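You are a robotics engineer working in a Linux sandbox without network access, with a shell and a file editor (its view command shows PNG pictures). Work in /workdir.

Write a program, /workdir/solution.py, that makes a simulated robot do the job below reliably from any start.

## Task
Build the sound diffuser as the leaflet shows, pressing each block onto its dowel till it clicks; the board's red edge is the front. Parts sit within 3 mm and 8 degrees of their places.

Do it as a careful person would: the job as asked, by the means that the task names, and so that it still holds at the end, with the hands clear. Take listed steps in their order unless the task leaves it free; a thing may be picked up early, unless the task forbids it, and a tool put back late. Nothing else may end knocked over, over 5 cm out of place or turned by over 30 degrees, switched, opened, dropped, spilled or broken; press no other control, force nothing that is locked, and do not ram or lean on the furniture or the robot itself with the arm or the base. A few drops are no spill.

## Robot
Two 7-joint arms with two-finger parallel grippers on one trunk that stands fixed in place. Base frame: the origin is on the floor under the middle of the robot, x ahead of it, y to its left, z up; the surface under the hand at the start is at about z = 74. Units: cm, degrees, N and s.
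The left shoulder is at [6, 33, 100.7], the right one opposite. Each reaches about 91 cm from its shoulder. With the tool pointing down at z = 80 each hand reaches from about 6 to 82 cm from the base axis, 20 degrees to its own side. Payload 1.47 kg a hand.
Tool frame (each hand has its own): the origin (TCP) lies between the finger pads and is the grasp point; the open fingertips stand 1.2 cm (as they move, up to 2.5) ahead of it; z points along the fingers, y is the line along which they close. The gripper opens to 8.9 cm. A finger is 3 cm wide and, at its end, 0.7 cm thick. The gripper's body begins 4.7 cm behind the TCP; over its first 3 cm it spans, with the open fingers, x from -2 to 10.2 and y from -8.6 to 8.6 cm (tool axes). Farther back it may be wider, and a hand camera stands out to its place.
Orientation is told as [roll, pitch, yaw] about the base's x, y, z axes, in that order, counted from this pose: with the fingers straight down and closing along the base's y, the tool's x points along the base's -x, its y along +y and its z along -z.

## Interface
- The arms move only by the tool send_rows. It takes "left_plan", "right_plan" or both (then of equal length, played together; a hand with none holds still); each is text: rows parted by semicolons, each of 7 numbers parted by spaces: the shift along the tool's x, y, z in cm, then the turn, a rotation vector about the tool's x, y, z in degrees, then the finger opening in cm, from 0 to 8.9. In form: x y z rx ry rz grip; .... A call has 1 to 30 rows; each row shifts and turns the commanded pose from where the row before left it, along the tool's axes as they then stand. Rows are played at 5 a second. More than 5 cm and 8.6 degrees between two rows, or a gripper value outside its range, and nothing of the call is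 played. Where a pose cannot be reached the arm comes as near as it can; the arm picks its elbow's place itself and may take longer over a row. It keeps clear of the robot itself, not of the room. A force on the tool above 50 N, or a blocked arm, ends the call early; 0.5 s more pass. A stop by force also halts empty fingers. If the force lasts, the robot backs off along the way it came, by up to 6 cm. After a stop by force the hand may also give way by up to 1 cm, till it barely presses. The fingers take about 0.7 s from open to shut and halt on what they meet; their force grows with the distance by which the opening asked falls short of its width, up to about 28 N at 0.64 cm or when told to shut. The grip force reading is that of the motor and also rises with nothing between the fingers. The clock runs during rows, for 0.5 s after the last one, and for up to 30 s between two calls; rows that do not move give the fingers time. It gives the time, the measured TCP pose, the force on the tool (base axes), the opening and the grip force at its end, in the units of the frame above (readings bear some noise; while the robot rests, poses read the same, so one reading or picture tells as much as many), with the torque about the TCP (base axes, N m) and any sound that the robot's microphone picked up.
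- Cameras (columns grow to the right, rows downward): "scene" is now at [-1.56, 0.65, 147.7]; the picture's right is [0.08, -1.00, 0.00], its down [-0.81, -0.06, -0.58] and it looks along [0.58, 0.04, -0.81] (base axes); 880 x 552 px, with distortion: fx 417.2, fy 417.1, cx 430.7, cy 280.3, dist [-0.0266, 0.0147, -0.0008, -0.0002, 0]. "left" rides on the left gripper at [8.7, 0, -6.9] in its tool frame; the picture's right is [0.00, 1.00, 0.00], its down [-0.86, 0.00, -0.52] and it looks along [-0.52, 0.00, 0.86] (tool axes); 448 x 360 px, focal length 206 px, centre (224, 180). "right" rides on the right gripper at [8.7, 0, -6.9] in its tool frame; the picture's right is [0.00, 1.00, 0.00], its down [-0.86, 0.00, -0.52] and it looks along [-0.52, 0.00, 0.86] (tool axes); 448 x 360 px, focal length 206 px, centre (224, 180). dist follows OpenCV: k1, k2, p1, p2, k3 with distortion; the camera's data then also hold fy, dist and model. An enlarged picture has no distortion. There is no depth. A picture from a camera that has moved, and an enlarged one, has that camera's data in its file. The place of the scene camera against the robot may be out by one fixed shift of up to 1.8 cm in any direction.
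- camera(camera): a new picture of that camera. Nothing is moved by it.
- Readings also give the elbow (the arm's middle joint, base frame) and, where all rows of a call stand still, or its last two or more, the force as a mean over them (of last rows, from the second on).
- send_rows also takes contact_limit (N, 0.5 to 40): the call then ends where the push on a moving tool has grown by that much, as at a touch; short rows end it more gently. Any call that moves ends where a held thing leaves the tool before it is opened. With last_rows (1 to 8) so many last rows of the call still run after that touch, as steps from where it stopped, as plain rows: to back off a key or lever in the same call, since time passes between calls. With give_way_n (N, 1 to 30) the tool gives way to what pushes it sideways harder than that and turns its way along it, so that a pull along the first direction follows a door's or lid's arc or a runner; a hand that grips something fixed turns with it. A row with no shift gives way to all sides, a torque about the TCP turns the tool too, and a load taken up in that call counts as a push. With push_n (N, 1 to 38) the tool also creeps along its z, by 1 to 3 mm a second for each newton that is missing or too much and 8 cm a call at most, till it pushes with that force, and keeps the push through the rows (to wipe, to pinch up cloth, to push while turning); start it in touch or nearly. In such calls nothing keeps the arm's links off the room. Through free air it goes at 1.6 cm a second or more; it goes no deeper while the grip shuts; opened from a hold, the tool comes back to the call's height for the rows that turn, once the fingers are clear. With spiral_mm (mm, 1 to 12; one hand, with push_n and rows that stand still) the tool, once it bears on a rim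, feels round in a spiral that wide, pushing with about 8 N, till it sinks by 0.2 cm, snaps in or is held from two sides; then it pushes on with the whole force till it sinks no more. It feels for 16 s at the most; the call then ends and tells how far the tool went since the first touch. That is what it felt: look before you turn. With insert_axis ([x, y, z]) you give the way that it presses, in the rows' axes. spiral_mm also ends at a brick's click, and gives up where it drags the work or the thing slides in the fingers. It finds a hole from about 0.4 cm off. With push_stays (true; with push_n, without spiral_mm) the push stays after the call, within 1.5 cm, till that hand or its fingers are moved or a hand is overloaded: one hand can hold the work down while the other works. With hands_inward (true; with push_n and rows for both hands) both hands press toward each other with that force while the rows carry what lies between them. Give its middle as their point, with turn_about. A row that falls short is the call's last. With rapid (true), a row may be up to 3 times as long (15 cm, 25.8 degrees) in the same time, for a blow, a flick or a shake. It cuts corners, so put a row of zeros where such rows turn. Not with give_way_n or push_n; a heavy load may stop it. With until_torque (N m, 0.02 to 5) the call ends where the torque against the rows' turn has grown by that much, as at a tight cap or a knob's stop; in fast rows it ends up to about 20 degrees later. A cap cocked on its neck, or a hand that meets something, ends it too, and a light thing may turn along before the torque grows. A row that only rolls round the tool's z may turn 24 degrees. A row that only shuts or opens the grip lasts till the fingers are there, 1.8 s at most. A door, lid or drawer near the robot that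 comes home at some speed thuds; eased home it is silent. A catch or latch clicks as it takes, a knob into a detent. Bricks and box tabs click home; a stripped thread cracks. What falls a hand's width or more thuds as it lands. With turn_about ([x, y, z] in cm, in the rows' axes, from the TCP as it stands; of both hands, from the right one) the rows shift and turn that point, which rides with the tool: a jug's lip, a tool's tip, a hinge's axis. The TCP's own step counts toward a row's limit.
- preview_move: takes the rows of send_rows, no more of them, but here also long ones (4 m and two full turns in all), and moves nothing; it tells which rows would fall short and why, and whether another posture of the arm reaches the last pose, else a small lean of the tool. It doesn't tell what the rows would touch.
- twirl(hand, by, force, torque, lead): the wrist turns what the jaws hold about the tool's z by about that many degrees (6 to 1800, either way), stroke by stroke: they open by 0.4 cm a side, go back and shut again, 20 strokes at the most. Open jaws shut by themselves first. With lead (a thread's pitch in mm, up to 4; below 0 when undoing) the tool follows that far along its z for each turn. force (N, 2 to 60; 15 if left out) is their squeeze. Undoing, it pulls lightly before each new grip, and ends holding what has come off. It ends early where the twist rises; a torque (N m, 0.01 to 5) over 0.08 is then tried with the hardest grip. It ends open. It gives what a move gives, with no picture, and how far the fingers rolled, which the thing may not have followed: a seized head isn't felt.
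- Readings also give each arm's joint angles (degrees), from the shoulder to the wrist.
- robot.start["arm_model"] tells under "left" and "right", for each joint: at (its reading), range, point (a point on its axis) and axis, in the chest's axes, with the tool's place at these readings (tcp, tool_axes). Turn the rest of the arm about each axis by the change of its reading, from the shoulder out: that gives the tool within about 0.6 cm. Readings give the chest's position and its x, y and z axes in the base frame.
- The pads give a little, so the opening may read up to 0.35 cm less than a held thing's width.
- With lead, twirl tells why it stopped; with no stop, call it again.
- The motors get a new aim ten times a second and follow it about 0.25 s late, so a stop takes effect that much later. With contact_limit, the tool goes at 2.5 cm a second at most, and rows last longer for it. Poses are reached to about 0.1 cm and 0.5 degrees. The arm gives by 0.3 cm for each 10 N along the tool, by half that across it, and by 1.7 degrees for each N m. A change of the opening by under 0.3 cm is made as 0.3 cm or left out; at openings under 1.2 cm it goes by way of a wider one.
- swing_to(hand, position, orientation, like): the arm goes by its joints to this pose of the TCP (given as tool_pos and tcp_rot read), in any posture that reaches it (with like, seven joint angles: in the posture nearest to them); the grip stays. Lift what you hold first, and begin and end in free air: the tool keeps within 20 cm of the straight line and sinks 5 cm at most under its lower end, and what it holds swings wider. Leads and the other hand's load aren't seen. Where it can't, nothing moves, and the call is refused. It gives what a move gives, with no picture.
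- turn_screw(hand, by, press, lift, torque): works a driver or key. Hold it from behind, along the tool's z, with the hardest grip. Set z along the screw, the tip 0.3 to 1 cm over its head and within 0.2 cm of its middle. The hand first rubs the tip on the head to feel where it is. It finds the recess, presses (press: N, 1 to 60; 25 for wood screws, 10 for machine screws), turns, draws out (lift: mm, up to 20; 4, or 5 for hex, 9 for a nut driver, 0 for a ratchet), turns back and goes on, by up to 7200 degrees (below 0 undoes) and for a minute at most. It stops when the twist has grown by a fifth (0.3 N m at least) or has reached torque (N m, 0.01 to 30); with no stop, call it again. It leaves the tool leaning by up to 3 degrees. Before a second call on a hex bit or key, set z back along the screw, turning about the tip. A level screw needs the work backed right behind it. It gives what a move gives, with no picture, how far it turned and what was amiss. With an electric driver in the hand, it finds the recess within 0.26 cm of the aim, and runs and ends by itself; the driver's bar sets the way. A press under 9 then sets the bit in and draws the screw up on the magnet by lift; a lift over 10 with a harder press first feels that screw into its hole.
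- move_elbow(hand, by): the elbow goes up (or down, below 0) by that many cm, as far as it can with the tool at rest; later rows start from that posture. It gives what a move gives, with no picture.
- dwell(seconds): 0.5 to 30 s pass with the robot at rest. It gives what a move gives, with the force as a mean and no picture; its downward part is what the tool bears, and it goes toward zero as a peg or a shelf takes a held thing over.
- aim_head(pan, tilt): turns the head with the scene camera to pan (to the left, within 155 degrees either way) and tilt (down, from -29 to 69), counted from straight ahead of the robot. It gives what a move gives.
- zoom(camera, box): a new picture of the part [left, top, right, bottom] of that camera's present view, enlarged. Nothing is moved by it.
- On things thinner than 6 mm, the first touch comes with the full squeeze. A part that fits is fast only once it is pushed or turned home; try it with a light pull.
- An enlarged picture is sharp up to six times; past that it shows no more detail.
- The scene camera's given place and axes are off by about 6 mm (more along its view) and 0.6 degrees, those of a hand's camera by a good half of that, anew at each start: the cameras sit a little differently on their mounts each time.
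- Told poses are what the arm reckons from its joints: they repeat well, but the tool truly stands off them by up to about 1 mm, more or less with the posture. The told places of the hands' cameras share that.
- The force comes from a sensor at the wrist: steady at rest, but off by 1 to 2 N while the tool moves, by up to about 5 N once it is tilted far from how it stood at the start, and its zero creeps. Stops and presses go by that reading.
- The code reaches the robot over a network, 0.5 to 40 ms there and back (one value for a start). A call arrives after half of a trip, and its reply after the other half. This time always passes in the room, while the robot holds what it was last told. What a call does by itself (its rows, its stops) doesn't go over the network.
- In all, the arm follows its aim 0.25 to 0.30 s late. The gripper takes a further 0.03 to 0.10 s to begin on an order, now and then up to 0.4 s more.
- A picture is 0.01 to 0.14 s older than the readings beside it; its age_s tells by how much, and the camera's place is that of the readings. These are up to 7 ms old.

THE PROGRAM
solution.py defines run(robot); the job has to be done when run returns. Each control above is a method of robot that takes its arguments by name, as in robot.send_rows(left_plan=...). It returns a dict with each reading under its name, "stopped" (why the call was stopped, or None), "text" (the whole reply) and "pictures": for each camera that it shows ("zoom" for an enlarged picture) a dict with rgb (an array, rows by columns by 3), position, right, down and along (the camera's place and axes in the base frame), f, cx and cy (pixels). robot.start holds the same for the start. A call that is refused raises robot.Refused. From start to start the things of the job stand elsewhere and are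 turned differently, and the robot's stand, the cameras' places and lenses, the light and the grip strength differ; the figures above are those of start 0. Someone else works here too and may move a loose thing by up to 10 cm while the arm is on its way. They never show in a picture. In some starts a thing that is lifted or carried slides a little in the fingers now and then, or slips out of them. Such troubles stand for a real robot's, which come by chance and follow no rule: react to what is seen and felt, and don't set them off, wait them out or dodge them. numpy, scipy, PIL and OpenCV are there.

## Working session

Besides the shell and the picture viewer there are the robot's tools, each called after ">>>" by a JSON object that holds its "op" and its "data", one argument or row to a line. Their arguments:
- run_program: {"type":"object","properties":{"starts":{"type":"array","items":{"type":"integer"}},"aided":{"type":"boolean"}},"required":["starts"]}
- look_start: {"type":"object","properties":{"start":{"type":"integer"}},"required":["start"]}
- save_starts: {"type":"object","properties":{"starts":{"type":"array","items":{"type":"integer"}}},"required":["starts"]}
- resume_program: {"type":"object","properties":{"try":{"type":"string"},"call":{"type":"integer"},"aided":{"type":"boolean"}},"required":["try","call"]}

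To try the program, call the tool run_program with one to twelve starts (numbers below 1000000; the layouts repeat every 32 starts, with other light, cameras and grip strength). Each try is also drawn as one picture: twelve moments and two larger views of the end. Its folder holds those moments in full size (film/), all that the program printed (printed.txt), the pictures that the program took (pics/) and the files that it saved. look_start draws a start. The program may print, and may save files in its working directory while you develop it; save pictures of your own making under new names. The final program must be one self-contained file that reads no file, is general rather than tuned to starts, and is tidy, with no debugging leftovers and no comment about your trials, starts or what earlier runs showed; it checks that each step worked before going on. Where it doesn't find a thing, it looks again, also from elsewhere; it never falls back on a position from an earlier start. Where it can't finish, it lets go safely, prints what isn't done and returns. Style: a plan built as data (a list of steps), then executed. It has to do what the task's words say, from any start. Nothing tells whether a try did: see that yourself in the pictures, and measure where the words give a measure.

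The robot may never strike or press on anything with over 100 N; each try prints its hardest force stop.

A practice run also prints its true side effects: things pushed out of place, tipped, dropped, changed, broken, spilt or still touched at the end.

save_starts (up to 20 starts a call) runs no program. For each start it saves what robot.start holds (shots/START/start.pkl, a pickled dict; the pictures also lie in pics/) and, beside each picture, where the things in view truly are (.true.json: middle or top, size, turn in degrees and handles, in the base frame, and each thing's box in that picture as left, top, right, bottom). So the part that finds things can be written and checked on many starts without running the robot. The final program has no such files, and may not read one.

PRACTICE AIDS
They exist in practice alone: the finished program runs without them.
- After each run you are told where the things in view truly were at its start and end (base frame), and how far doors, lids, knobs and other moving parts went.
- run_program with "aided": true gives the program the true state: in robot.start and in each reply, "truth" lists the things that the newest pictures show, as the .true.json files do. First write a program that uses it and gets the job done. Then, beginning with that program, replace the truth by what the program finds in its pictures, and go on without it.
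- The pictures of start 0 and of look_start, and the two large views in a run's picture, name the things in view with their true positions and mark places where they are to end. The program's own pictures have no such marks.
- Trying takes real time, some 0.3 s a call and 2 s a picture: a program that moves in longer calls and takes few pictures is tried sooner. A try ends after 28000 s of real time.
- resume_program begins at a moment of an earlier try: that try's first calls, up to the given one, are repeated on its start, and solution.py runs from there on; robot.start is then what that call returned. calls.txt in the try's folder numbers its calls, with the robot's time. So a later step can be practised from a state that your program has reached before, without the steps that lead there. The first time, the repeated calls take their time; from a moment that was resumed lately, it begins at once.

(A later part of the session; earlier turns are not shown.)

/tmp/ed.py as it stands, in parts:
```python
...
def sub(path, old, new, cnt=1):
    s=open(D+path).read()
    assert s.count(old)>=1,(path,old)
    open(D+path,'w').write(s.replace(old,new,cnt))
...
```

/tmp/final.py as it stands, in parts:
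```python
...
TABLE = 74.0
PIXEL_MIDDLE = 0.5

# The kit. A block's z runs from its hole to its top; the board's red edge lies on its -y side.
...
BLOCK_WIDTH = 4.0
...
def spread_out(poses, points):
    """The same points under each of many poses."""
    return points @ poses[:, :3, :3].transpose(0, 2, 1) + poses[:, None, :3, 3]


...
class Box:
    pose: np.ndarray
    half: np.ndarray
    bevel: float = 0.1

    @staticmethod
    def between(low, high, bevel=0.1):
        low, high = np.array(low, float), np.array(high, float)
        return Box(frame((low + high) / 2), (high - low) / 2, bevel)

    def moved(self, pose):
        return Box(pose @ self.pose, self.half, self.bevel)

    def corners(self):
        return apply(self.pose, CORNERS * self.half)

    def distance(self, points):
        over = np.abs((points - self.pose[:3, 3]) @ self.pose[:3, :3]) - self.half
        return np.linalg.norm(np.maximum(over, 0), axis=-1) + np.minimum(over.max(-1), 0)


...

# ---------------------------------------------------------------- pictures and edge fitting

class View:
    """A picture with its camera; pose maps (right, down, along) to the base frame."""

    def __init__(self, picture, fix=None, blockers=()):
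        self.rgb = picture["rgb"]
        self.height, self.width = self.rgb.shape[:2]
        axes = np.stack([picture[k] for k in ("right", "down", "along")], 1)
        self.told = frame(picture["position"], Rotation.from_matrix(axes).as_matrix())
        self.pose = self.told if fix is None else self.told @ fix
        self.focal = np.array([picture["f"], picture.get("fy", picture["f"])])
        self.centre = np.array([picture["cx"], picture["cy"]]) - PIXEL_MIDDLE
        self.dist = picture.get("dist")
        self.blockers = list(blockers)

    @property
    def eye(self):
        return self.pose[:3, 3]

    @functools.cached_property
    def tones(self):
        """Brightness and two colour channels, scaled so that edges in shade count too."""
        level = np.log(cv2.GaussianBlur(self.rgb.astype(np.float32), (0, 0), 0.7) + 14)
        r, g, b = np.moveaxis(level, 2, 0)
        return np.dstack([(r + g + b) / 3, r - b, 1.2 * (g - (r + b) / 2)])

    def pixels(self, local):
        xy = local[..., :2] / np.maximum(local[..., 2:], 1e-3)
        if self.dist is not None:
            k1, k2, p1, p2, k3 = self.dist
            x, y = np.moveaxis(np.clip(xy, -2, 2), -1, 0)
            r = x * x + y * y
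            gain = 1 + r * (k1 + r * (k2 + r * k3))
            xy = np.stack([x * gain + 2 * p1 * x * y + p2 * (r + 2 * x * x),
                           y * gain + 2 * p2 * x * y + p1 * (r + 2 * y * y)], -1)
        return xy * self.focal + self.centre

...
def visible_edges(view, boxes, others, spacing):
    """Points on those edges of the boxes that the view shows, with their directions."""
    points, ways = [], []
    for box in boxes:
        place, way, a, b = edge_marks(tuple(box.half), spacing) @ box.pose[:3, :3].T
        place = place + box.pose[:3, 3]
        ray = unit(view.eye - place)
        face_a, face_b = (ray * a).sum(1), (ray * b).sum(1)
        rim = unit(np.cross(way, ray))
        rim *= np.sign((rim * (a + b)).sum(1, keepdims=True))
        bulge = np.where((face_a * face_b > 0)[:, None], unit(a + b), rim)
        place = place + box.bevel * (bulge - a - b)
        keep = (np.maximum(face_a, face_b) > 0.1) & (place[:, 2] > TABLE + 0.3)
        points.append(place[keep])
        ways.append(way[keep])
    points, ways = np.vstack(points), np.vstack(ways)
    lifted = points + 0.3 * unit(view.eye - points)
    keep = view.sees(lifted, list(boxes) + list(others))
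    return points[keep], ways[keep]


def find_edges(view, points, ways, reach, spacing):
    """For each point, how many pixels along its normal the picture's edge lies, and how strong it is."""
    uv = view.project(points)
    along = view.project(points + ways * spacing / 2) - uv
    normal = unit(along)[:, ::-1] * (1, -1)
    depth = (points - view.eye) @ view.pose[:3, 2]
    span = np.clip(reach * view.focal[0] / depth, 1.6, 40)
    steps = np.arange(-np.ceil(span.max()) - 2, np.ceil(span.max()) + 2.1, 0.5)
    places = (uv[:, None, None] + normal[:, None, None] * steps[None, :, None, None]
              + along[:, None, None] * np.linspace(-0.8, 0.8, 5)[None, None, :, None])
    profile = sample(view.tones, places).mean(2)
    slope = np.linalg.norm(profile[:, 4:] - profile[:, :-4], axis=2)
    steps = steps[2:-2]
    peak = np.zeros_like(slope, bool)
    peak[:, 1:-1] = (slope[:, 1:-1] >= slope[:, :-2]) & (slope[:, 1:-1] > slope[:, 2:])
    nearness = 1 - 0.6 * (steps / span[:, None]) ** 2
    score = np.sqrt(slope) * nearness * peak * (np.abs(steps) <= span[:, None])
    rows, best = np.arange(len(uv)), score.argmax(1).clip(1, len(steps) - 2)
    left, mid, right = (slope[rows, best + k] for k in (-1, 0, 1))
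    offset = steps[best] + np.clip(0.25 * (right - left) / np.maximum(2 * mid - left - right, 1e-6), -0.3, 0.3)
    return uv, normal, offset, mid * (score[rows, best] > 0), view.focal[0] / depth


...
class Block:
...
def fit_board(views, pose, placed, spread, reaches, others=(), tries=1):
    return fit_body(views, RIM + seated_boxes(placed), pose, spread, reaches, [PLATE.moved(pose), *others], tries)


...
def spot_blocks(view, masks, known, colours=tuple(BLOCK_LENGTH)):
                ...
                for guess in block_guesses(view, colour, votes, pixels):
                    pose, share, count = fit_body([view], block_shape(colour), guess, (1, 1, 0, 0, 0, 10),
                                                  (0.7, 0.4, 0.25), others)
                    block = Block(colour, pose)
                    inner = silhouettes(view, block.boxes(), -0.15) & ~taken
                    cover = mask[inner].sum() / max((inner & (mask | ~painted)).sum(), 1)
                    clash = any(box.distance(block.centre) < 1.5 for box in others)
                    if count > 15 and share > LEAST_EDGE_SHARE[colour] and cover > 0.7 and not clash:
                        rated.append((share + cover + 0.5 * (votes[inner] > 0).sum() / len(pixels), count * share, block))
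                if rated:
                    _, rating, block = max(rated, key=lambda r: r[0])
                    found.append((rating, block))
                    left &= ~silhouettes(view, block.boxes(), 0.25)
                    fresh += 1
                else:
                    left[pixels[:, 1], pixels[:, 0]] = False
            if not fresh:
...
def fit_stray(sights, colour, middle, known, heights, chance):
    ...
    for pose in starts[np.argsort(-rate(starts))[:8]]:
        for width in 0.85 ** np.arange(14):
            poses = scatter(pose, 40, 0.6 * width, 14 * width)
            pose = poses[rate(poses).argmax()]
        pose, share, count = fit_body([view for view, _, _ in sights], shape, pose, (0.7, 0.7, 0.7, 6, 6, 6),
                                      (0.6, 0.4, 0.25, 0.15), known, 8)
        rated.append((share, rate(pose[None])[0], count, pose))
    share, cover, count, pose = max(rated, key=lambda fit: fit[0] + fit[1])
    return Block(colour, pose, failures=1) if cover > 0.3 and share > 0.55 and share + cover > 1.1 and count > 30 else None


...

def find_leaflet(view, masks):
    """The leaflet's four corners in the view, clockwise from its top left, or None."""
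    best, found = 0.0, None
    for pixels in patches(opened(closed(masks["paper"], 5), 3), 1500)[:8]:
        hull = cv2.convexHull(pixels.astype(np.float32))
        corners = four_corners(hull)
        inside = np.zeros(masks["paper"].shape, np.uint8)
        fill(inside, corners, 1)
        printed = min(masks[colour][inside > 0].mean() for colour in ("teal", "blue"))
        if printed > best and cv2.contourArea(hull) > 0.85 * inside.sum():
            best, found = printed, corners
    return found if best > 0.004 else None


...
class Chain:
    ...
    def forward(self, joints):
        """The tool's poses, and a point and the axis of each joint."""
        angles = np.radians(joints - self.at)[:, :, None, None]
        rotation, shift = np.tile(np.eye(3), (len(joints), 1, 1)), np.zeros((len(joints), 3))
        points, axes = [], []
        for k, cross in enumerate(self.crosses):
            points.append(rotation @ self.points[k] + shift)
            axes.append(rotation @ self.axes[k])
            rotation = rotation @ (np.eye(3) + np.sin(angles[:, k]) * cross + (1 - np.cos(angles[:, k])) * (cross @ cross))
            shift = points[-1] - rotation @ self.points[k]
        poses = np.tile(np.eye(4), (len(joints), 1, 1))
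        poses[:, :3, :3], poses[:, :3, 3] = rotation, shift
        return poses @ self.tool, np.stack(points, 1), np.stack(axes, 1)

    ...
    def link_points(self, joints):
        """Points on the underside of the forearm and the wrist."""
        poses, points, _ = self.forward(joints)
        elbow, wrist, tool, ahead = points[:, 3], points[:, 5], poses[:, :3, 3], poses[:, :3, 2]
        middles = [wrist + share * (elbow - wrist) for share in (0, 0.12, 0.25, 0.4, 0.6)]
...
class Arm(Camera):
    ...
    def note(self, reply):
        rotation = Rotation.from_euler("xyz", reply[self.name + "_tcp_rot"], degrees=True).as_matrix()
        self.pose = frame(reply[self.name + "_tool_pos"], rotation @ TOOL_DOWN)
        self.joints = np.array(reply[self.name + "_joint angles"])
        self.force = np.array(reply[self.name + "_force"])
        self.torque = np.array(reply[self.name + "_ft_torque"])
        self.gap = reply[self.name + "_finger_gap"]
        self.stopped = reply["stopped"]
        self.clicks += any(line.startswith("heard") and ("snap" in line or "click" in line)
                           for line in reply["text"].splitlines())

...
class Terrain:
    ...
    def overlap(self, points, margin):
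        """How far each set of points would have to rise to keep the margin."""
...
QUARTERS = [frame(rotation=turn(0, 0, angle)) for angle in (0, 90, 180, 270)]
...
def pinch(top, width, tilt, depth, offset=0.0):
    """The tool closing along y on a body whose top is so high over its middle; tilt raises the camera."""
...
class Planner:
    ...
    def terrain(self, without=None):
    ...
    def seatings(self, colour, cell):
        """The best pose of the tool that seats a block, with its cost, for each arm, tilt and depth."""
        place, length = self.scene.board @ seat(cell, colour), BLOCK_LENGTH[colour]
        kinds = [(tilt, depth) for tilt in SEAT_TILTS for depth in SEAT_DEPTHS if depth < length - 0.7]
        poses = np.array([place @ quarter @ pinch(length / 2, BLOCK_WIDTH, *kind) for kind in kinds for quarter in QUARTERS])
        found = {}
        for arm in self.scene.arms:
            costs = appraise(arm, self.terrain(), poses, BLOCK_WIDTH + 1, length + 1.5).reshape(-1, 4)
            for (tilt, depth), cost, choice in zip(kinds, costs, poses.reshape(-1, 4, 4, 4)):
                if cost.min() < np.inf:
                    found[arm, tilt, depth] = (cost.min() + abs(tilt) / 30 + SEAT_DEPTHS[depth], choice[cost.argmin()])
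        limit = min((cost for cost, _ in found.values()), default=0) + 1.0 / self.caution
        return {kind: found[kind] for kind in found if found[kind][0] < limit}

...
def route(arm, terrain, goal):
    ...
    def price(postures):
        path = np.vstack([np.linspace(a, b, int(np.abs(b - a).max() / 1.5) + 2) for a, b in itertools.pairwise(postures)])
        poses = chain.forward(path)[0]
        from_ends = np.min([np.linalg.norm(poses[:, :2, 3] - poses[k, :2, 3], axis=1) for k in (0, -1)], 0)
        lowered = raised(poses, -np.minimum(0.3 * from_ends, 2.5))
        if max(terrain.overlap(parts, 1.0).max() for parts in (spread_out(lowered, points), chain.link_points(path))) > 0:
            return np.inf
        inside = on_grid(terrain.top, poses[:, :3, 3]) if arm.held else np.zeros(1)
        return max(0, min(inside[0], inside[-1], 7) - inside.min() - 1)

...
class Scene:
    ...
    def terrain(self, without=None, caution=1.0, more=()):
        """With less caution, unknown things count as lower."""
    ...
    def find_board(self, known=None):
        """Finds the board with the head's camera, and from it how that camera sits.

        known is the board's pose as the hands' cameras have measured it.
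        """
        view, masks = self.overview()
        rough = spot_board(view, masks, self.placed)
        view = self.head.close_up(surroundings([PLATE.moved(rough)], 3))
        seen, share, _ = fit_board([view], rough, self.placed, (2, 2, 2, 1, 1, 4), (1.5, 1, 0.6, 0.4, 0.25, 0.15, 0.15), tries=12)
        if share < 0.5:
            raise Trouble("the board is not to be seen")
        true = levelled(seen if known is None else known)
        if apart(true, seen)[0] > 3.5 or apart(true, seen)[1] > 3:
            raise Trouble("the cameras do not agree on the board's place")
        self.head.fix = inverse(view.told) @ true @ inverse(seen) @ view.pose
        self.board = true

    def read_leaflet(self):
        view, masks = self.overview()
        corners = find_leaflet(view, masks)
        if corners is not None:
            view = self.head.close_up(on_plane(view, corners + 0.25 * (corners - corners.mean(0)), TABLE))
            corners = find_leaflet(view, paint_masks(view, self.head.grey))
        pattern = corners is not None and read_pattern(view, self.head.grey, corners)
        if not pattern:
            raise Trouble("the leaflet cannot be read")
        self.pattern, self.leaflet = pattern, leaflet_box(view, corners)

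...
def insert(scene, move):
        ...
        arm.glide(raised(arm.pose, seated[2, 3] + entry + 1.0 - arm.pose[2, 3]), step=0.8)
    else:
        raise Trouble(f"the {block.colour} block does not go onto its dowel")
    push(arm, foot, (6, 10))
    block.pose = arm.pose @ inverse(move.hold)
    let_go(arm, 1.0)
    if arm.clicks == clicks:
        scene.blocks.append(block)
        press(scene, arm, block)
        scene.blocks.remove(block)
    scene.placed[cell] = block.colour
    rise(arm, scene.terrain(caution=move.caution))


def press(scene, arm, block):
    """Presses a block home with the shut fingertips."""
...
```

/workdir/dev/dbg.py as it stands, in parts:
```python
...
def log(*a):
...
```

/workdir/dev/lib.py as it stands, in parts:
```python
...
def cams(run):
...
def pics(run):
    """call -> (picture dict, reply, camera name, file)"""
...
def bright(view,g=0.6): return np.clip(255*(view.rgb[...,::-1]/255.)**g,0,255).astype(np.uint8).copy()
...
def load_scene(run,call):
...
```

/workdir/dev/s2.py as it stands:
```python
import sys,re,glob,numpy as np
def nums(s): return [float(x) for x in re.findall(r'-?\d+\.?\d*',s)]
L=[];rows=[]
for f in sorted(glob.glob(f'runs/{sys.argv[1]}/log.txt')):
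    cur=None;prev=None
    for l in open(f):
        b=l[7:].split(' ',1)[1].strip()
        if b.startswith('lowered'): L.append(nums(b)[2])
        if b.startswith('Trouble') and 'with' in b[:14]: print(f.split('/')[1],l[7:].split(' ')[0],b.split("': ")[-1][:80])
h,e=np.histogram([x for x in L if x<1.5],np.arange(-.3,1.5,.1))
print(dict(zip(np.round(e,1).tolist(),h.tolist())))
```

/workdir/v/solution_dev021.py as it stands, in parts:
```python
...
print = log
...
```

```bash
cd /workdir; cat > /tmp/e.py <<'EOF'
exec(open('/workdir/dev/ed.py').read())
# bevel as a constant
sub('geo.py','''    half: np.ndarray
    bevel: float = 0.1
''','''    half: np.ndarray
''')
sub('geo.py','def between(low, high, bevel=0.1):','def between(low, high):')
sub('geo.py','(high - low) / 2, bevel)','(high - low) / 2)')
sub('geo.py','self.half, self.bevel)','self.half)')
sub('vis.py','box.bevel * (bulge','BEVEL * (bulge')
sub('head.py','''PIXEL_MIDDLE = 0.5
''','')
sub('vis.py','''edge fitting

class View:''','''edge fitting

PIXEL_MIDDLE = 0.5
BEVEL = 0.1  # how far the parts' edges are rounded off


def edge_tones(rgb):
    """Brightness and two colour channels, scaled so that edges in shade count too."""
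    r, g, b = np.moveaxis(np.log(cv2.GaussianBlur(rgb.astype(np.float32), (0, 0), 0.7) + 14), 2, 0)
    return np.dstack([(r + g + b) / 3, r - b, 1.2 * (g - (r + b) / 2)])


class View:''')
between('vis.py','    @functools.cached_property\n','    def pixels(self, local):','')
sub('vis.py','''        self.rgb = picture["rgb"]
''','''        self.rgb, self.tones = picture["rgb"], edge_tones(picture["rgb"])
''')
sub('vis.py','''            view.tones
''','')
# unused
sub('find.py','def find_leaflet(view, masks):','def find_leaflet(masks):')
sub('find.py',"The leaflet's four corners in the view, clockwise","The leaflet's four corners in the picture, clockwise")
sub('scene.py','find_leaflet(view, masks)','find_leaflet(masks)')
sub('scene.py','find_leaflet(view, paint_masks','find_leaflet(paint_masks')
sub('act.py','press(scene, arm, block)','press(arm, block)',2)
sub('arm.py','"_force"])','"_force"])  #D')
sub('arm.py','"_ft_torque"])','"_ft_torque"])  #D')
# long lines
sub('find.py','''                        rated.append((share + cover + 0.5 * (votes[inner] > 0).sum() / len(pixels), count * share, block))''',
'''                        explained = (votes[inner] > 0).sum() / len(pixels)
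                        rated.append((share + cover + 0.5 * explained, count * share, block))''')
sub('find.py','''    return Block(colour, pose, failures=1) if cover > 0.3 and share > 0.55 and share + cover > 1.1 and count > 30 else None''',
'''    convincing = cover > 0.3 and share > 0.55 and share + cover > 1.1 and count > 30
    return Block(colour, pose, failures=1) if convincing else None''')
sub('arm.py','''            rotation = rotation @ (np.eye(3) + np.sin(angles[:, k]) * cross + (1 - np.cos(angles[:, k])) * (cross @ cross))''',
'''            sine, cosine = np.sin(angles[:, k]), np.cos(angles[:, k])
            rotation = rotation @ (np.eye(3) + sine * cross + (1 - cosine) * (cross @ cross))''')
sub('plan.py','''        poses = np.array([place @ quarter @ pinch(length / 2, BLOCK_WIDTH, *kind) for kind in kinds for quarter in QUARTERS])''',
'''        poses = np.array([place @ quarter @ pinch(length / 2, BLOCK_WIDTH, *kind)
                          for kind in kinds for quarter in QUARTERS])''')
sub('plan.py','''        path = np.vstack([np.linspace(a, b, int(np.abs(b - a).max() / 1.5) + 2) for a, b in itertools.pairwise(postures)])''',
'''        path = np.vstack([np.linspace(a, b, int(np.abs(b - a).max() / 1.5) + 2)
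                          for a, b in itertools.pairwise(postures)])''')
sub('plan.py','''        if max(terrain.overlap(parts, 1.0).max() for parts in (spread_out(lowered, points), chain.link_points(path))) > 0:''',
'''        swept = spread_out(lowered, points), chain.link_points(path)
        if max(terrain.overlap(parts, 1.0).max() for parts in swept) > 0:''')
sub('scene.py','''        seen, share, _ = fit_board([view], rough, self.placed, (2, 2, 2, 1, 1, 4), (1.5, 1, 0.6, 0.4, 0.25, 0.15, 0.15), tries=12)''',
'''        seen, share, _ = fit_board([view], rough, self.placed, (2, 2, 2, 1, 1, 4),
                                   (1.5, 1, 0.6, 0.4, 0.25, 0.15, 0.15), tries=12)''')
EOF
python /tmp/e.py; python dev/build.py final out=/tmp/final.py; python dev/lint.py /tmp/final.py;  awk 'length>120{print FNR": "$0}' /tmp/final.py; grep -n "Box(.*, .*, " dev/dbg.py; grep -n "#" /tmp/final.py; python dev/build.py exp=dev/x2.py; python dev/t8.py 24 2>&1 | tail -5
```

```text
unused def run
74:        s.board, s.leaflet, s.pattern, s.placed, s.top = d["board"], Box(*d["leaflet"]), d["pattern"], d["placed"], d["top"].astype(np.float32)
17:# The kit. A block's z runs from its hole to its top; the board's red edge lies on its -y side.
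29:# ---------------------------------------------------------------- geometry
137:# ---------------------------------------------------------------- pictures and edge fitting
140:BEVEL = 0.1  # how far the parts' edges are rounded off
323:# ---------------------------------------------------------------- the kit's parts
411:# ---------------------------------------------------------------- finding things
413:SHADED_RIM = 0.035  # how much smaller a block looks between the fingers
414:LEAST_EDGE_SHARE = {"cream": 0.68, "orange": 0.5, "teal": 0.5, "blue": 0.5}  # sawdust has the colour of cream
416:           "wood": (0.34, 0.59)}  # the leaflet's inks, as red over green and green over blue
773:# ---------------------------------------------------------------- the arms
775:JOINT_GIVE = 1e-5 * np.array([0.85, 0.85, 1.2, 1.1, 1.8, 2.0, 1.5])  # rad for each N cm
776:TOOL_GIVE, TOOL_TWIST = np.array([0.016, 0.016, 0.03]), 0.0165  # cm for each N, degrees for each N cm
998:# ---------------------------------------------------------------- what stands in the way
1098:# ---------------------------------------------------------------- choosing grasps, places and ways
1104:SEAT_DEPTHS = {2.9: 0.0, 2.0: 0.15, 1.5: 0.5}  # how deep the fingers take a block, and what that costs
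1447:# ---------------------------------------------------------------- what is known of the scene
1625:# ---------------------------------------------------------------- actions
2089:# ---------------------------------------------------------------- the plan
Traceback (most recent call last):
  File "/workdir/dev/t8.py", line 7, in <module>
    L=pickle.load(open(f'v/lay{n}.pkl','rb'))
                  ~~~~^^^^^^^^^^^^^^^^^^^^^^
FileNotFoundError: [Errno 2] No such file or directory: 'v/lay24.pkl'
```

>>> {"op": "run_program", "data": {
  "starts": [9,24,27,28,30,34]
}}

```text
start 9: the program ran to its end; ended at 2009 s after 1466 calls; force stops 0; side effects: none; picture: runs/022_start9/film.png
truly, at the start (base frame, cm): diffuser board middle [62.5, 0.0, 75.5], turned -90.0 degrees; cream diffuser block middle [52.3, 16.1, 75.2], turned -2.0 degrees; cream diffuser block middle [44.7, 50.0, 75.2], turned 90.0 degrees; cream diffuser block middle [52.0, 31.3, 75.2], turned 99.0 degrees; cream diffuser block middle [73.2, 35.5, 75.2], turned -92.0 degrees; cream diffuser block middle [64.3, 28.6, 75.2], turned -48.0 degrees; orange diffuser block middle [43.2, -16.1, 76.0], turned 75.0 degrees; orange diffuser block middle [62.0, -26.0, 76.0], turned 69.0 degrees; orange diffuser block middle [53.0, -19.7, 76.0], turned -123.0 degrees; orange diffuser block middle [65.8, -54.0, 76.0], turned 155.0 degrees; teal diffuser block middle [70.6, 16.3, 76.0], turned 1.0 degrees; teal diffuser block middle [76.9, 26.6, 76.0], turned -133.0 degrees; teal diffuser block middle [64.9, 43.2, 76.0], turned -74.0 degrees; teal diffuser block middle [36.2, 19.2, 76.0], turned -78.0 degrees; teal diffuser block middle [63.1, 52.0, 76.0], turned -169.0 degrees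; blue diffuser block middle [72.6, -29.9, 76.0], turned -118.0 degrees
truly, at the end (base frame, cm): diffuser board middle [61.7, -0.3, 75.5], turned -90.0 degrees; cream diffuser block middle [63.8, -4.5, 77.1], turned 180.0 degrees; cream diffuser block middle [68.0, 3.8, 77.1], turned 90.0 degrees; cream diffuser block middle [59.6, -8.6, 77.1], turned -91.0 degrees; cream diffuser block middle [55.5, -0.3, 77.1], turned 89.0 degrees; cream diffuser block middle [55.5, 8.1, 77.1], turned 178.0 degrees; orange diffuser block middle [55.5, -4.4, 78.3], turned 179.0 degrees; orange diffuser block middle [63.9, 8.0, 78.3], turned -91.0 degrees; orange diffuser block middle [68.0, -4.5, 78.3], turned -1.0 degrees; orange diffuser block middle [59.7, 3.9, 78.3], turned 90.0 degrees; teal diffuser block middle [55.5, -8.6, 79.6], turned 90.0 degrees; teal diffuser block middle [59.7, -0.3, 79.6], turned 89.0 degrees; teal diffuser block middle [67.9, -8.7, 79.6], turned -1.0 degrees; teal diffuser block middle [55.5, 3.9, 79.6], turned 89.0 degrees; teal diffuser block middle [68.0, 8.0, 79.6], turned 90.0 degrees; blue diffuser block middle [63.8, -8.6, 80.8], turned 0.0 degrees
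placed 19 troubles 8 sim 2008 real 1919

start 24: the program ran to its end; ended at 1915 s after 1518 calls; force stops 1, the hardest at 285 N; side effects: none; picture: runs/022_start24/film.png
truly, at the start (base frame, cm): diffuser board middle [54.2, 5.1, 75.5], turned -177.0 degrees; cream diffuser block middle [44.4, 59.4, 75.2], turned 101.0 degrees; cream diffuser block middle [47.4, 51.0, 75.2], turned 110.0 degrees; cream diffuser block middle [71.7, 14.0, 75.2], turned -88.0 degrees; cream diffuser block middle [52.1, 40.1, 75.2], turned 147.0 degrees; cream diffuser block middle [58.7, 32.4, 75.2], turned -135.0 degrees; orange diffuser block middle [73.8, -3.6, 76.0], turned 51.0 degrees; orange diffuser block middle [68.4, -40.7, 76.0], turned 96.0 degrees; orange diffuser block middle [71.1, -12.1, 76.0], turned 32.0 degrees; orange diffuser block middle [72.2, -28.4, 76.0], turned -79.0 degrees; teal diffuser block middle [77.0, 27.9, 76.0], turned -122.0 degrees; teal diffuser block middle [45.2, 25.2, 76.0], turned 67.0 degrees; teal diffuser block middle [35.7, 44.2, 76.0], turned 82.0 degrees; teal diffuser block middle [65.6, 21.5, 76.0], turned 48.0 degrees; teal diffuser block middle [63.6, 44.6, 76.0], turned -56.0 degrees; blue diffuser block middle [37.8, -18.9, 76.0], turned 38.0 degrees
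truly, at the end (base frame, cm): diffuser board middle [53.5, 5.4, 75.5], turned -177.0 degrees; cream diffuser block middle [58.0, -0.6, 77.1], turned -177.0 degrees; cream diffuser block middle [61.4, 12.1, 77.1], turned -177.0 degrees; cream diffuser block middle [45.1, 6.9, 77.1], turned 4.0 degrees; cream diffuser block middle [53.1, 11.6, 77.1], turned -87.0 degrees; cream diffuser block middle [49.5, 3.0, 77.1], turned 4.0 degrees; orange diffuser block middle [49.7, -1.1, 78.3], turned 95.0 degrees; orange diffuser block middle [61.9, 3.8, 78.3], turned 93.0 degrees; orange diffuser block middle [49.0, 11.3, 78.3], turned 94.0 degrees; orange diffuser block middle [57.5, 7.7, 78.3], turned 94.0 degrees; teal diffuser block middle [45.6, -1.4, 79.6], turned -177.0 degrees; teal diffuser block middle [62.2, -0.4, 79.6], turned 93.0 degrees; teal diffuser block middle [44.8, 11.1, 79.6], turned 93.0 degrees; teal diffuser block middle [53.4, 7.4, 79.6], turned 4.0 degrees; teal diffuser block middle [57.3, 11.8, 79.6], turned 93.0 degrees; blue diffuser block middle [45.3, 2.8, 80.8], turned 94.0 degrees
placed 19 troubles 11 sim 1915 real 1932

start 27: the program ran to its end; ended at 1729 s after 1300 calls; force stops 0; side effects: none; picture: runs/022_start27/film.png
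truly, at the start (base frame, cm): diffuser board middle [64.7, -3.4, 75.5], turned -92.0 degrees; cream diffuser block middle [55.2, 48.9, 75.2], turned 7.0 degrees; cream diffuser block middle [45.1, 36.1, 75.2], turned -10.0 degrees; cream diffuser block middle [73.0, 27.8, 75.2], turned -58.0 degrees; cream diffuser block middle [52.9, 41.7, 75.2], turned -29.0 degrees; cream diffuser block middle [45.7, 1.3, 75.2], turned -74.0 degrees; orange diffuser block middle [65.8, -32.2, 76.0], turned -55.0 degrees; orange diffuser block middle [68.2, -21.1, 76.0], turned 177.0 degrees; orange diffuser block middle [49.1, -59.8, 76.0], turned -21.0 degrees; orange diffuser block middle [65.7, -42.1, 76.0], turned 100.0 degrees; teal diffuser block middle [49.1, -11.0, 76.0], turned 132.0 degrees; teal diffuser block middle [52.9, 13.5, 76.0], turned 0.0 degrees; teal diffuser block middle [47.2, 28.3, 76.0], turned -153.0 degrees; teal diffuser block middle [60.3, 29.4, 76.0], turned -154.0 degrees; teal diffuser block middle [74.0, 14.9, 76.0], turned -133.0 degrees; blue diffuser block middle [41.8, -49.1, 76.0], turned -30.0 degrees
truly, at the end (base frame, cm): diffuser board middle [64.0, -3.6, 75.5], turned -91.0 degrees; cream diffuser block middle [61.7, -11.9, 77.1], turned 179.0 degrees; cream diffuser block middle [70.3, 0.4, 77.1], turned 88.0 degrees; cream diffuser block middle [58.0, 4.8, 77.1], turned -2.0 degrees; cream diffuser block middle [66.0, -7.8, 77.1], turned 89.0 degrees; cream diffuser block middle [57.8, -3.5, 77.1], turned -1.0 degrees; orange diffuser block middle [57.7, -7.6, 78.3], turned 88.0 degrees; orange diffuser block middle [66.3, 4.6, 78.3], turned 88.0 degrees; orange diffuser block middle [70.1, -7.9, 78.3], turned -1.0 degrees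; orange diffuser block middle [62.0, 0.6, 78.3], turned -2.0 degrees; teal diffuser block middle [57.9, 0.7, 79.6], turned -92.0 degrees; teal diffuser block middle [70.0, -12.1, 79.6], turned 179.0 degrees; teal diffuser block middle [70.4, 4.5, 79.6], turned -2.0 degrees; teal diffuser block middle [61.9, -3.6, 79.6], turned -1.0 degrees; teal diffuser block middle [57.6, -11.8, 79.6], turned -91.0 degrees; blue diffuser block middle [66.2, 0.5, 80.8], turned 179.0 degrees
placed 19 troubles 3 sim 1728 real 1650

start 28: the program ran to its end; ended at 1865 s after 1412 calls; force stops 0; side effects: none; picture: runs/022_start28/film.png
truly, at the start (base frame, cm): diffuser board middle [65.4, 11.9, 75.5], turned -84.0 degrees; cream diffuser block middle [48.3, 60.1, 75.2], turned 108.0 degrees; cream diffuser block middle [54.5, 47.7, 75.2], turned -26.0 degrees; cream diffuser block middle [70.9, 35.2, 75.2], turned 156.0 degrees; cream diffuser block middle [42.0, 12.4, 75.2], turned -159.0 degrees; cream diffuser block middle [41.4, 5.4, 75.2], turned 89.0 degrees; orange diffuser block middle [73.1, -11.5, 76.0], turned 21.0 degrees; orange diffuser block middle [72.5, -28.0, 76.0], turned 180.0 degrees; orange diffuser block middle [36.3, -5.5, 76.0], turned -135.0 degrees; orange diffuser block middle [74.4, -19.7, 76.0], turned -34.0 degrees; teal diffuser block middle [59.5, 34.9, 76.0], turned 44.0 degrees; teal diffuser block middle [67.2, 65.2, 76.0], turned 148.0 degrees; teal diffuser block middle [65.5, 48.2, 76.0], turned -37.0 degrees; teal diffuser block middle [43.4, 46.0, 76.0], turned 138.0 degrees; teal diffuser block middle [61.7, 56.8, 76.0], turned 171.0 degrees; blue diffuser block middle [61.0, -11.4, 76.0], turned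 24.0 degrees
truly, at the end (base frame, cm): diffuser board middle [65.0, 12.3, 75.5], turned -85.0 degrees; cream diffuser block middle [58.0, 20.0, 77.1], turned -175.0 degrees; cream diffuser block middle [63.7, 3.8, 77.1], turned -173.0 degrees; cream diffuser block middle [58.8, 11.7, 77.1], turned 6.0 degrees; cream diffuser block middle [70.8, 17.1, 77.1], turned -85.0 degrees; orange diffuser block middle [62.5, 16.3, 78.3], turned 95.0 degrees; orange diffuser block middle [66.3, 20.8, 78.3], turned -85.0 degrees; orange diffuser block middle [71.6, 8.8, 78.3], turned 5.0 degrees; orange diffuser block middle [59.2, 7.6, 78.3], turned 5.0 degrees; teal diffuser block middle [70.4, 21.2, 79.6], turned -84.0 degrees; teal diffuser block middle [59.6, 3.5, 79.6], turned 5.0 degrees; teal diffuser block middle [58.4, 15.9, 79.6], turned -85.0 degrees; teal diffuser block middle [72.0, 4.6, 79.6], turned -84.0 degrees; teal diffuser block middle [62.9, 12.1, 79.6], turned 6.0 degrees; blue diffuser block middle [66.7, 16.7, 80.8], turned 5.0 degrees; blue diffuser block middle [71.2, 12.9, 80.8], turned -85.0 degrees
placed 19 troubles 8 sim 1865 real 1771

start 30: the program ran to its end; ended at 1762 s after 1347 calls; force stops 0; side effects: none; picture: runs/022_start30/film.png
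truly, at the start (base frame, cm): diffuser board middle [53.8, -4.2, 75.5], turned 6.0 degrees; cream diffuser block middle [46.1, 15.5, 75.2], turned 35.0 degrees; cream diffuser block middle [54.8, 18.6, 75.2], turned -5.0 degrees; cream diffuser block middle [46.0, 32.3, 75.2], turned 129.0 degrees; cream diffuser block middle [35.2, 36.9, 75.2], turned 99.0 degrees; cream diffuser block middle [68.9, 28.4, 75.2], turned -87.0 degrees; orange diffuser block middle [62.3, -21.6, 76.0], turned -115.0 degrees; orange diffuser block middle [66.1, -30.4, 76.0], turned -165.0 degrees; orange diffuser block middle [61.5, -38.4, 76.0], turned 43.0 degrees; orange diffuser block middle [40.5, -33.1, 76.0], turned -40.0 degrees; teal diffuser block middle [61.5, 17.5, 77.7], turned -98.0 degrees; teal diffuser block middle [61.7, 41.7, 76.0], turned -124.0 degrees; teal diffuser block middle [69.8, 12.6, 76.0], turned -128.0 degrees; teal diffuser block middle [58.3, 28.6, 76.0], turned -119.0 degrees; teal diffuser block middle [57.7, 54.5, 76.0], turned -170.0 degrees; blue diffuser block middle [49.5, -48.9, 76.0], turned -102.0 degrees
truly, at the end (base frame, cm): diffuser board middle [53.5, -4.1, 75.5], turned 7.0 degrees; cream diffuser block middle [57.4, -1.5, 77.1], turned 7.0 degrees; cream diffuser block middle [54.3, -10.3, 77.1], turned -173.0 degrees; cream diffuser block middle [62.1, -5.2, 77.1], turned 97.0 degrees; cream diffuser block middle [48.7, 1.6, 77.1], turned -83.0 degrees; cream diffuser block middle [46.0, -11.2, 77.1], turned 8.0 degrees; orange diffuser block middle [57.0, 2.6, 78.3], turned -83.0 degrees; orange diffuser block middle [49.7, -6.6, 78.3], turned -173.0 degrees; orange diffuser block middle [45.0, -3.0, 78.3], turned -84.0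 degrees; orange diffuser block middle [58.4, -9.8, 78.3], turned -83.0 degrees; teal diffuser block middle [44.6, 1.2, 79.6], turned -84.0 degrees; teal diffuser block middle [53.8, -6.1, 79.6], turned 97.0 degrees; teal diffuser block middle [50.1, -10.8, 79.6], turned -83.0 degrees; teal diffuser block middle [61.1, 3.1, 79.6], turned -173.0 degrees; teal diffuser block middle [62.5, -9.3, 79.6], turned -83.0 degrees; blue diffuser block middle [61.6, -1.0, 80.8], turned -174.0 degrees
placed 19 troubles 7 sim 1761 real 1723

start 34: the program ran to its end; ended at 2758 s after 1975 calls; force stops 0; side effects: none; picture: runs/022_start34/film.png
truly, at the start (base frame, cm): diffuser board middle [67.5, 0.0, 75.5], turned -90.0 degrees; cream diffuser block middle [71.3, 16.2, 75.2], turned 61.0 degrees; cream diffuser block middle [59.7, 16.8, 75.2], turned -53.0 degrees; cream diffuser block middle [52.6, 49.0, 75.2], turned 45.0 degrees; cream diffuser block middle [46.4, 39.2, 75.2], turned 168.0 degrees; cream diffuser block middle [73.8, 24.2, 75.2], turned -84.0 degrees; orange diffuser block middle [68.0, -39.8, 76.0], turned -178.0 degrees; orange diffuser block middle [51.9, -40.5, 76.0], turned 46.0 degrees; orange diffuser block middle [77.5, -38.1, 76.0], turned -160.0 degrees; orange diffuser block middle [51.4, -30.6, 76.0], turned -89.0 degrees; teal diffuser block middle [64.8, 36.0, 76.0], turned -115.0 degrees; teal diffuser block middle [82.8, 26.4, 76.0], turned -92.0 degrees; teal diffuser block middle [50.0, 26.3, 76.0], turned 9.0 degrees; teal diffuser block middle [45.9, 11.7, 76.0], turned -166.0 degrees; teal diffuser block middle [71.8, 49.7, 76.0], turned 136.0 degrees; blue diffuser block middle [75.9, -27.9,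 76.0], turned -148.0 degrees
truly, at the end (base frame, cm): diffuser board middle [66.7, -0.5, 75.5], turned -89.0 degrees; cream diffuser block middle [60.3, 7.7, 77.1], turned -90.0 degrees; cream diffuser block middle [60.5, -0.6, 77.1], turned 1.0 degrees; orange diffuser block middle [68.6, 7.8, 78.3], turned -89.0 degrees; orange diffuser block middle [73.0, -4.6, 78.3], turned -89.0 degrees; orange diffuser block middle [64.5, 3.6, 78.3], turned 91.0 degrees; orange diffuser block middle [60.5, -4.8, 78.3], turned -179.0 degrees; teal diffuser block middle [64.6, -0.6, 79.6], turned -179.0 degrees; teal diffuser block middle [60.4, 3.5, 79.6], turned 1.0 degrees; teal diffuser block middle [72.8, 7.9, 79.6], turned -90.0 degrees; teal diffuser block middle [73.1, -8.7, 79.6], turned -89.0 degrees; teal diffuser block middle [60.6, -9.0, 79.6], turned -89.0 degrees; blue diffuser block middle [21.5, 1.5, 6.6], turned -83.0 degrees; blue diffuser block middle [68.7, 3.7, 80.8], turned -179.0 degrees; blue diffuser block middle [72.9, -0.4, 80.8], turned -89.0 degrees; blue diffuser block middle [64.7, -4.7, 80.8], turned 1.0 degrees
placed 18 troubles 20 sim 2758 real 2645
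```

```bash
cd /workdir; python dev/s2.py '022*' | cut -c1-150 | grep -v injected | head -70
```

```text
022_start24 #89 the fingers missed the cream block.
022_start24 #412 stopped (right hand): the held thing left the tool; the commanded pose is now th
022_start24 #498 stopped (right hand): the held thing left the tool; the commanded pose is now th
022_start24 #516 stopped (right hand): the force on the tool passed its limit at 285 N (the readi
022_start24 #916 stopped (left hand): the held thing left the tool; the commanded pose is now the
022_start24 #1015 the teal block is not square between the fingers.
022_start24 #1034 stopped (right hand): the held thing left the tool; the commanded pose is now th
022_start24 #1084 the teal block's hole is at its other end.
022_start28 #201 stopped (left hand): the held thing left the tool; the commanded pose is now the
022_start28 #461 stopped (left hand): the held thing left the tool; the commanded pose is now the
022_start28 #660 the orange block's hole is at its other end.
022_start28 #914 stopped (left hand): the held thing left the tool; the commanded pose is now the
022_start28 #1128 stopped (left hand): the held thing left the tool; the commanded pose is now the
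022_start30 #1120 the fingers met something on the way to the blue block.
022_start30 #1189 the fingers met something on the way to the blue block.
022_start30 #1236 the blue block's hole is at its other end.
022_start30 #1265 the blue block's hole is at its other end.
022_start34 #177 stopped (left hand): the held thing left the tool; the commanded pose is now the
022_start34 #408 stopped (right hand): the held thing left the tool; the commanded pose is now th
022_start34 #530 the orange block is not square between the fingers.
022_start34 #965 stopped (left hand): the held thing left the tool; the commanded pose is now the
022_start34 #1043 stopped (right hand): the held thing left the tool; the commanded pose is now th
022_start34 #1120 stopped (right hand): the held thing left the tool; the commanded pose is now th
022_start34 #1216 stopped (left hand): the held thing left the tool; the commanded pose is now the
022_start34 #1442 no blue block can be brought to its dowel.
022_start34 #1501 no blue block can be brought to its dowel.
022_start34 #1560 no blue block can be brought to its dowel.
022_start34 #1619 no blue block can be brought to its dowel.
022_start34 #1678 no blue block can be brought to its dowel.
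022_start34 #1737 no blue block can be brought to its dowel.
022_start34 #1796 no blue block can be brought to its dowel.
022_start34 #1855 no blue block can be brought to its dowel.
022_start34 #1914 no blue block can be brought to its dowel.
022_start34 #1973 no blue block can be brought to its dowel.
022_start9 #90 the fingers missed the cream block.
022_start9 #461 the orange block has shifted too far in the fingers.
022_start9 #697 the teal block's hole is at its other end.
022_start9 #1299 the blue block's hole is at its other end.
022_start9 #1397 the blue block's hole is at its other end.
{-0.3: 0, -0.2: 2, -0.1: 14, 0.0: 49, 0.1: 21, 0.2: 20, 0.3: 6, 0.4: 2, 0.5: 1, 0.6: 1, 0.7: 7, 0.8: 19, 0.9: 19, 1.0: 10, 1.1: 4, 1.2: 3, 1.3: 0}
```

```bash
cd /workdir; awk '{n=substr($2,2)+0} n>=488 && n<=545' runs/022_start24/log.txt | cut -c1-330 | grep -v "hole \|track board\|checkpoint"; echo; awk '{n=substr($2,2)+0} n>=1195 && n<=1240' runs/022_start34/log.txt | cut -c1-200 | grep -v "hole \|track board\|checkpoint"; grep -n "INJECTED" runs/022_start34/log.txt runs/022_start24/log.txt; grep "survey" runs/022_start34/log.txt | tail -22 | head -12
```

```text
 576.1 #491   sight block share 1.00 n 40 moved [ 0.11 -0.06 -0.01] 0.6
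 589.3 #498    !! ['stopped (right hand): the held thing left the tool; the commanded pose is now the measured one'] stopped (right hand): the held thing left the tool; the commanded pose is now the measured one
 589.3 #498 Trouble with 'press a orange block on in column 4, row 4 from the front': stopped (right hand): the held thing left the tool; the commanded pose is now the measured one.
 595.1 #505   survey {'c': 0, 'o': 2, 't': 5, 'b': 5} missing []
 595.1 #506 MOVE right orange lay from [ 72.92 -31.91  76.  ] to [ 63. -49.  76.] tilt 0/0 cost 1.3 open 5.7 cert 6.453745021165469
 602.9 #509   sight block share 1.00 n 40 moved [-0.09 -0.11 -0.  ] 0.6
 614.6 #516    !! [] stopped (right hand): the force on the tool passed its limit at 285 N (the readings are from after the stop); the commanded pose is now the measured one
 614.6 #516 Trouble with 'press a orange block on in column 4, row 4 from the front': stopped (right hand): the force on the tool passed its limit at 285 N (the readings are from after the stop); the commanded pose is now the measured one.
 620.0 #523   survey {'c': 0, 'o': 2, 't': 5, 'b': 5} missing []
 620.0 #524 MOVE right orange stand from [ 66.05 -47.92  76.  ] to [ 63.  -49.   76.5] tilt 60/-30 cost 1.8 open 5.7 cert 1.0
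 626.4 #528   sight block share 1.00 n 28 moved [-0.16 -0.23  0.  ] 0.8
 634.5 #534    refused 3 it found no way there; nothing moved from [-52.6  47.8  29.8 128.6 -24.2 -42.6 -19.3] to [ -0.77   2.29   2.41 132.12  37.19  22.97 119.99] [ 64.94 -48.16  80.25] [ 59.13 -29.84  91.86] turn 161
 640.6 #538   sight hold share 1.0 n 0 moved [ 0.01  0.04 -0.01] [0.   0.05 0.03] down [0.5  0.   0.87]
 645.0 #541   set down at [ 0.01  0.01 -0.09] F [ 0.3 -0.5  0.2]
 647.1 #543 MOVE right orange insert from [ 63.  -49.   76.5] to [50.34 -1.39 78.33] tilt 0/0 cost 1.3 open 5.7 cert 1.0

1580.3 #1201   sight hold share 1.0 n 0 moved [-0.02 -0.09  0.03] [-0.04 -0.29 -0.04] down [ 0.5  -0.    0.87]
1585.1 #1204   set down at [ 0.05 -0.07 -0.14] F [-0.6  0.6  1. ]
1587.8 #1206 MOVE left blue insert from [ 48. -19.  79.] to [68.71  3.55 80.72] tilt 45/45 cost 3.3 open 5.7 cert 1.0
1593.0 #1210   sight block share 1.00 n 24 moved [ 0.1  -0.13 -0.01] 0.1
1602.1 #1216    !! ['stopped (left hand): the held thing left the tool; the commanded pose is now the measured one'] stopped (left hand): the held thing left the tool; the commanded pose is now the me
1602.1 #1216 Trouble with 'press a blue block on in column 2, row 3 from the front': stopped (left hand): the held thing left the tool; the commanded pose is now the measured one.
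1609.7 #1224   survey {'c': 0, 'o': 0, 't': 0, 'b': 3} missing []
1609.7 #1225 MOVE left blue insert from [ 48.08 -18.9   79.  ] to [68.71  3.55 80.72] tilt 45/45 cost 3.3 open 5.7 cert 1.0
1616.9 #1229   sight block share 1.00 n 24 moved [ 0.01 -0.28 -0.01] 0.6
1630.7 #1239   sight hold share 1.0 n 0 moved [-0.02 -0.05  0.02] [-0.06  0.   -0.07] down [-0.71 -0.    0.71]
1630.7 #1239   sight board share 0.83 n 484 moved [0.04 0.03 0.02] 0.35
runs/022_start34/log.txt:159: 425.5 #350 INJECTED DROP orange 5
runs/022_start34/log.txt:296: 879.4 #691 INJECTED DROP teal 9
runs/022_start34/log.txt:535:1705.6 #1292 INJECTED DROP blue 17
runs/022_start24/log.txt:157: 361.0 #329 INJECTED DROP orange 5
runs/022_start24/log.txt:306: 855.7 #706 INJECTED DROP teal 9
runs/022_start24/log.txt:507:1518.3 #1205 INJECTED DROP blue 14
1062.0 #830   survey {'c': 0, 'o': 0, 't': 3, 'b': 5} missing []
1129.7 #877   survey {'c': 0, 'o': 0, 't': 2, 'b': 5} missing []
1202.9 #935   survey {'c': 0, 'o': 0, 't': 1, 'b': 5} missing []
1258.9 #972   survey {'c': 0, 'o': 0, 't': 1, 'b': 5} missing []
1343.9 #1033   survey {'c': 0, 'o': 0, 't': 0, 'b': 5} missing []
1368.0 #1050   survey {'c': 0, 'o': 0, 't': 0, 'b': 5} missing []
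1451.9 #1111   survey {'c': 0, 'o': 0, 't': 0, 'b': 4} missing []
1474.0 #1127   survey {'c': 0, 'o': 0, 't': 0, 'b': 4} missing []
1555.9 #1187   survey {'c': 0, 'o': 0, 't': 0, 'b': 3} missing []
1609.7 #1224   survey {'c': 0, 'o': 0, 't': 0, 'b': 3} missing []
1662.5 #1265   survey {'c': 0, 'o': 0, 't': 0, 'b': 2} missing []
1717.3 #1302   survey {'c': 0, 'o': 0, 't': 0, 'b': 1} missing ['blue']
```

```bash
cd /workdir; awk '{n=substr($2,2)+0} n>=1270 && n<=1335' runs/022_start34/log.txt | cut -c1-200 | grep -v "hole \|track board\|checkpoint"; awk '$1>=508 && $1<=522' runs/022_start24/calls.txt | cut -c1-200; head -3 runs/022_start24/calls.txt; cat > dev/r14.py <<'EOF'
exec(open('dev/lib.py').read())
run='022_start24';P=pics(run);C=cams(run)
ims=[]
for k in sorted(C):
    if 499<=k<=528:
        p,r,name,f=P[k];print(k,name,C[k][1],f, r.get('right_tool_pos'),r.get('right_tcp_rot'),r.get('right_joint angles'),r.get('right_finger_gap'))
EOF
python dev/r14.py | cut -c1-250
```

```text
1683.7 #1277   sight hold share 1.0 n 0 moved [0.16 0.05 0.23] [0.04 0.02 0.01] down [ 0.5  -0.    0.87]
1688.1 #1280   set down at [-0.01 -0.01  0.03] F [-0.4 -0.2  2. ]
1690.5 #1282 MOVE right blue insert from [ 66. -31.  79.] to [64.77 -4.74 80.79] tilt 0/-0 cost 1.9 open 5.7 cert 1.0
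1693.0 #1285   sight block share 0.84 n 47 moved [ 0.08  0.11 -0.02] 0.5
1705.6 #1292 INJECTED DROP blue 17
1707.6 #1293    !! ['heard: thud, thud'] None
1709.0 #1294 Trouble with 'press a blue block on in column 4, row 2 from the front': injected drop.
1717.3 #1302   survey {'c': 0, 'o': 0, 't': 0, 'b': 1} missing ['blue']
1729.8 #1310   stray? blue at [ 79.67 -48.73  78.  ] views 3 middle [ 80.42 -49.48  78.25]
1729.8 #1310   stray blue share 0.46 cover -1.03 n 65 at [ 82.1  -50.61  76.64] axis [ 0.25 -0.2  -0.95]
1736.6 #1313 MOVE right blue lay from [ 75.35 -17.96  76.  ] to [ 64.5 -23.5  76. ] tilt -15/-15 cost 2.8 open 5.7 cert 6.103034055427724
1743.8 #1316   sight block share 0.89 n 50 moved [ 0.14 -0.12 -0.03] 0.1
1757.5 #1325   sight hold share 1.0 n 0 moved [ 0.06 -0.08  0.16] [-0.04  0.15 -0.07] down [ 0.26 -0.    0.97]
1762.1 #1328   set down at [-0.03  0.01 -0.17] F [-0.6  0.   1.5]
1764.3 #1330 MOVE right blue stand from [ 64.5 -23.5  76. ] to [ 64.5 -23.5  79. ] tilt 60/-30 cost 1.8 open 5.7 cert 17.560124820606426
1770.6 #1334   sight block share 0.93 n 41 moved [ 0.07  0.07 -0.02] 0.1
508 603.7 s send_rows
509 607.2 s send_rows
510 608.6 s send_rows
511 610.0 s send_rows
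512 610.8 s send_rows
513 613.6 s swing_to
514 614.6 s swing_to
515 615.9 s send_rows
516 616.9 s dwell
517 618.2 s send_rows
518 620.0 s swing_to
519 620.1 s camera
520 620.1 s zoom
521 620.1 s zoom
522 620.6 s zoom
1 3.6 s swing_to
2 5.9 s swing_to
3 8.1 s swing_to
503 scene scene runs/022_start24/pics/542_scene.png None None None None
504 scene zoom runs/022_start24/pics/543_zoom.png None None None None
505 scene zoom runs/022_start24/pics/544_zoom.png None None None None
506 scene zoom runs/022_start24/pics/545_zoom.png None None None None
509 right zoom runs/022_start24/pics/548_zoom.png None None None None
521 scene scene runs/022_start24/pics/560_scene.png None None None None
522 scene zoom runs/022_start24/pics/561_zoom.png None None None None
523 scene zoom runs/022_start24/pics/562_zoom.png None None None None
524 scene zoom runs/022_start24/pics/563_zoom.png None None None None
528 right zoom runs/022_start24/pics/567_zoom.png None None None None
```

```bash
cd /workdir; cp solution.py v/solution_dev022.py; cat > dev/r15.py <<'EOF'
exec(open('dev/lib.py').read())
run='022_start24';P=pics(run);C=cams(run)
s=load_scene(run,530)
cks=sorted(int(f.split('ck')[-1][:-4]) for f in glob.glob(f'runs/{run}/ck*.bin'));print([c for c in cks if 450<c<600])
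ims=[]
for k in (505,523):
    v=View(P[k][0],s.head.fix);ims.append(bright(v,0.8)[:548])
cv2.imwrite('v/m.png',cv2.resize(np.hstack(ims),None,fx=0.7,fy=0.7,interpolation=cv2.INTER_AREA))
EOF
python dev/r15.py
cat > solution.py <<'EOF'
def run(robot):
    s = robot.start
    for k in s:
        if k.startswith("right_") or k in ("time", "stopped"):
            print(k, s[k])
EOF
```

```text
[482, 502, 520, 590]
```

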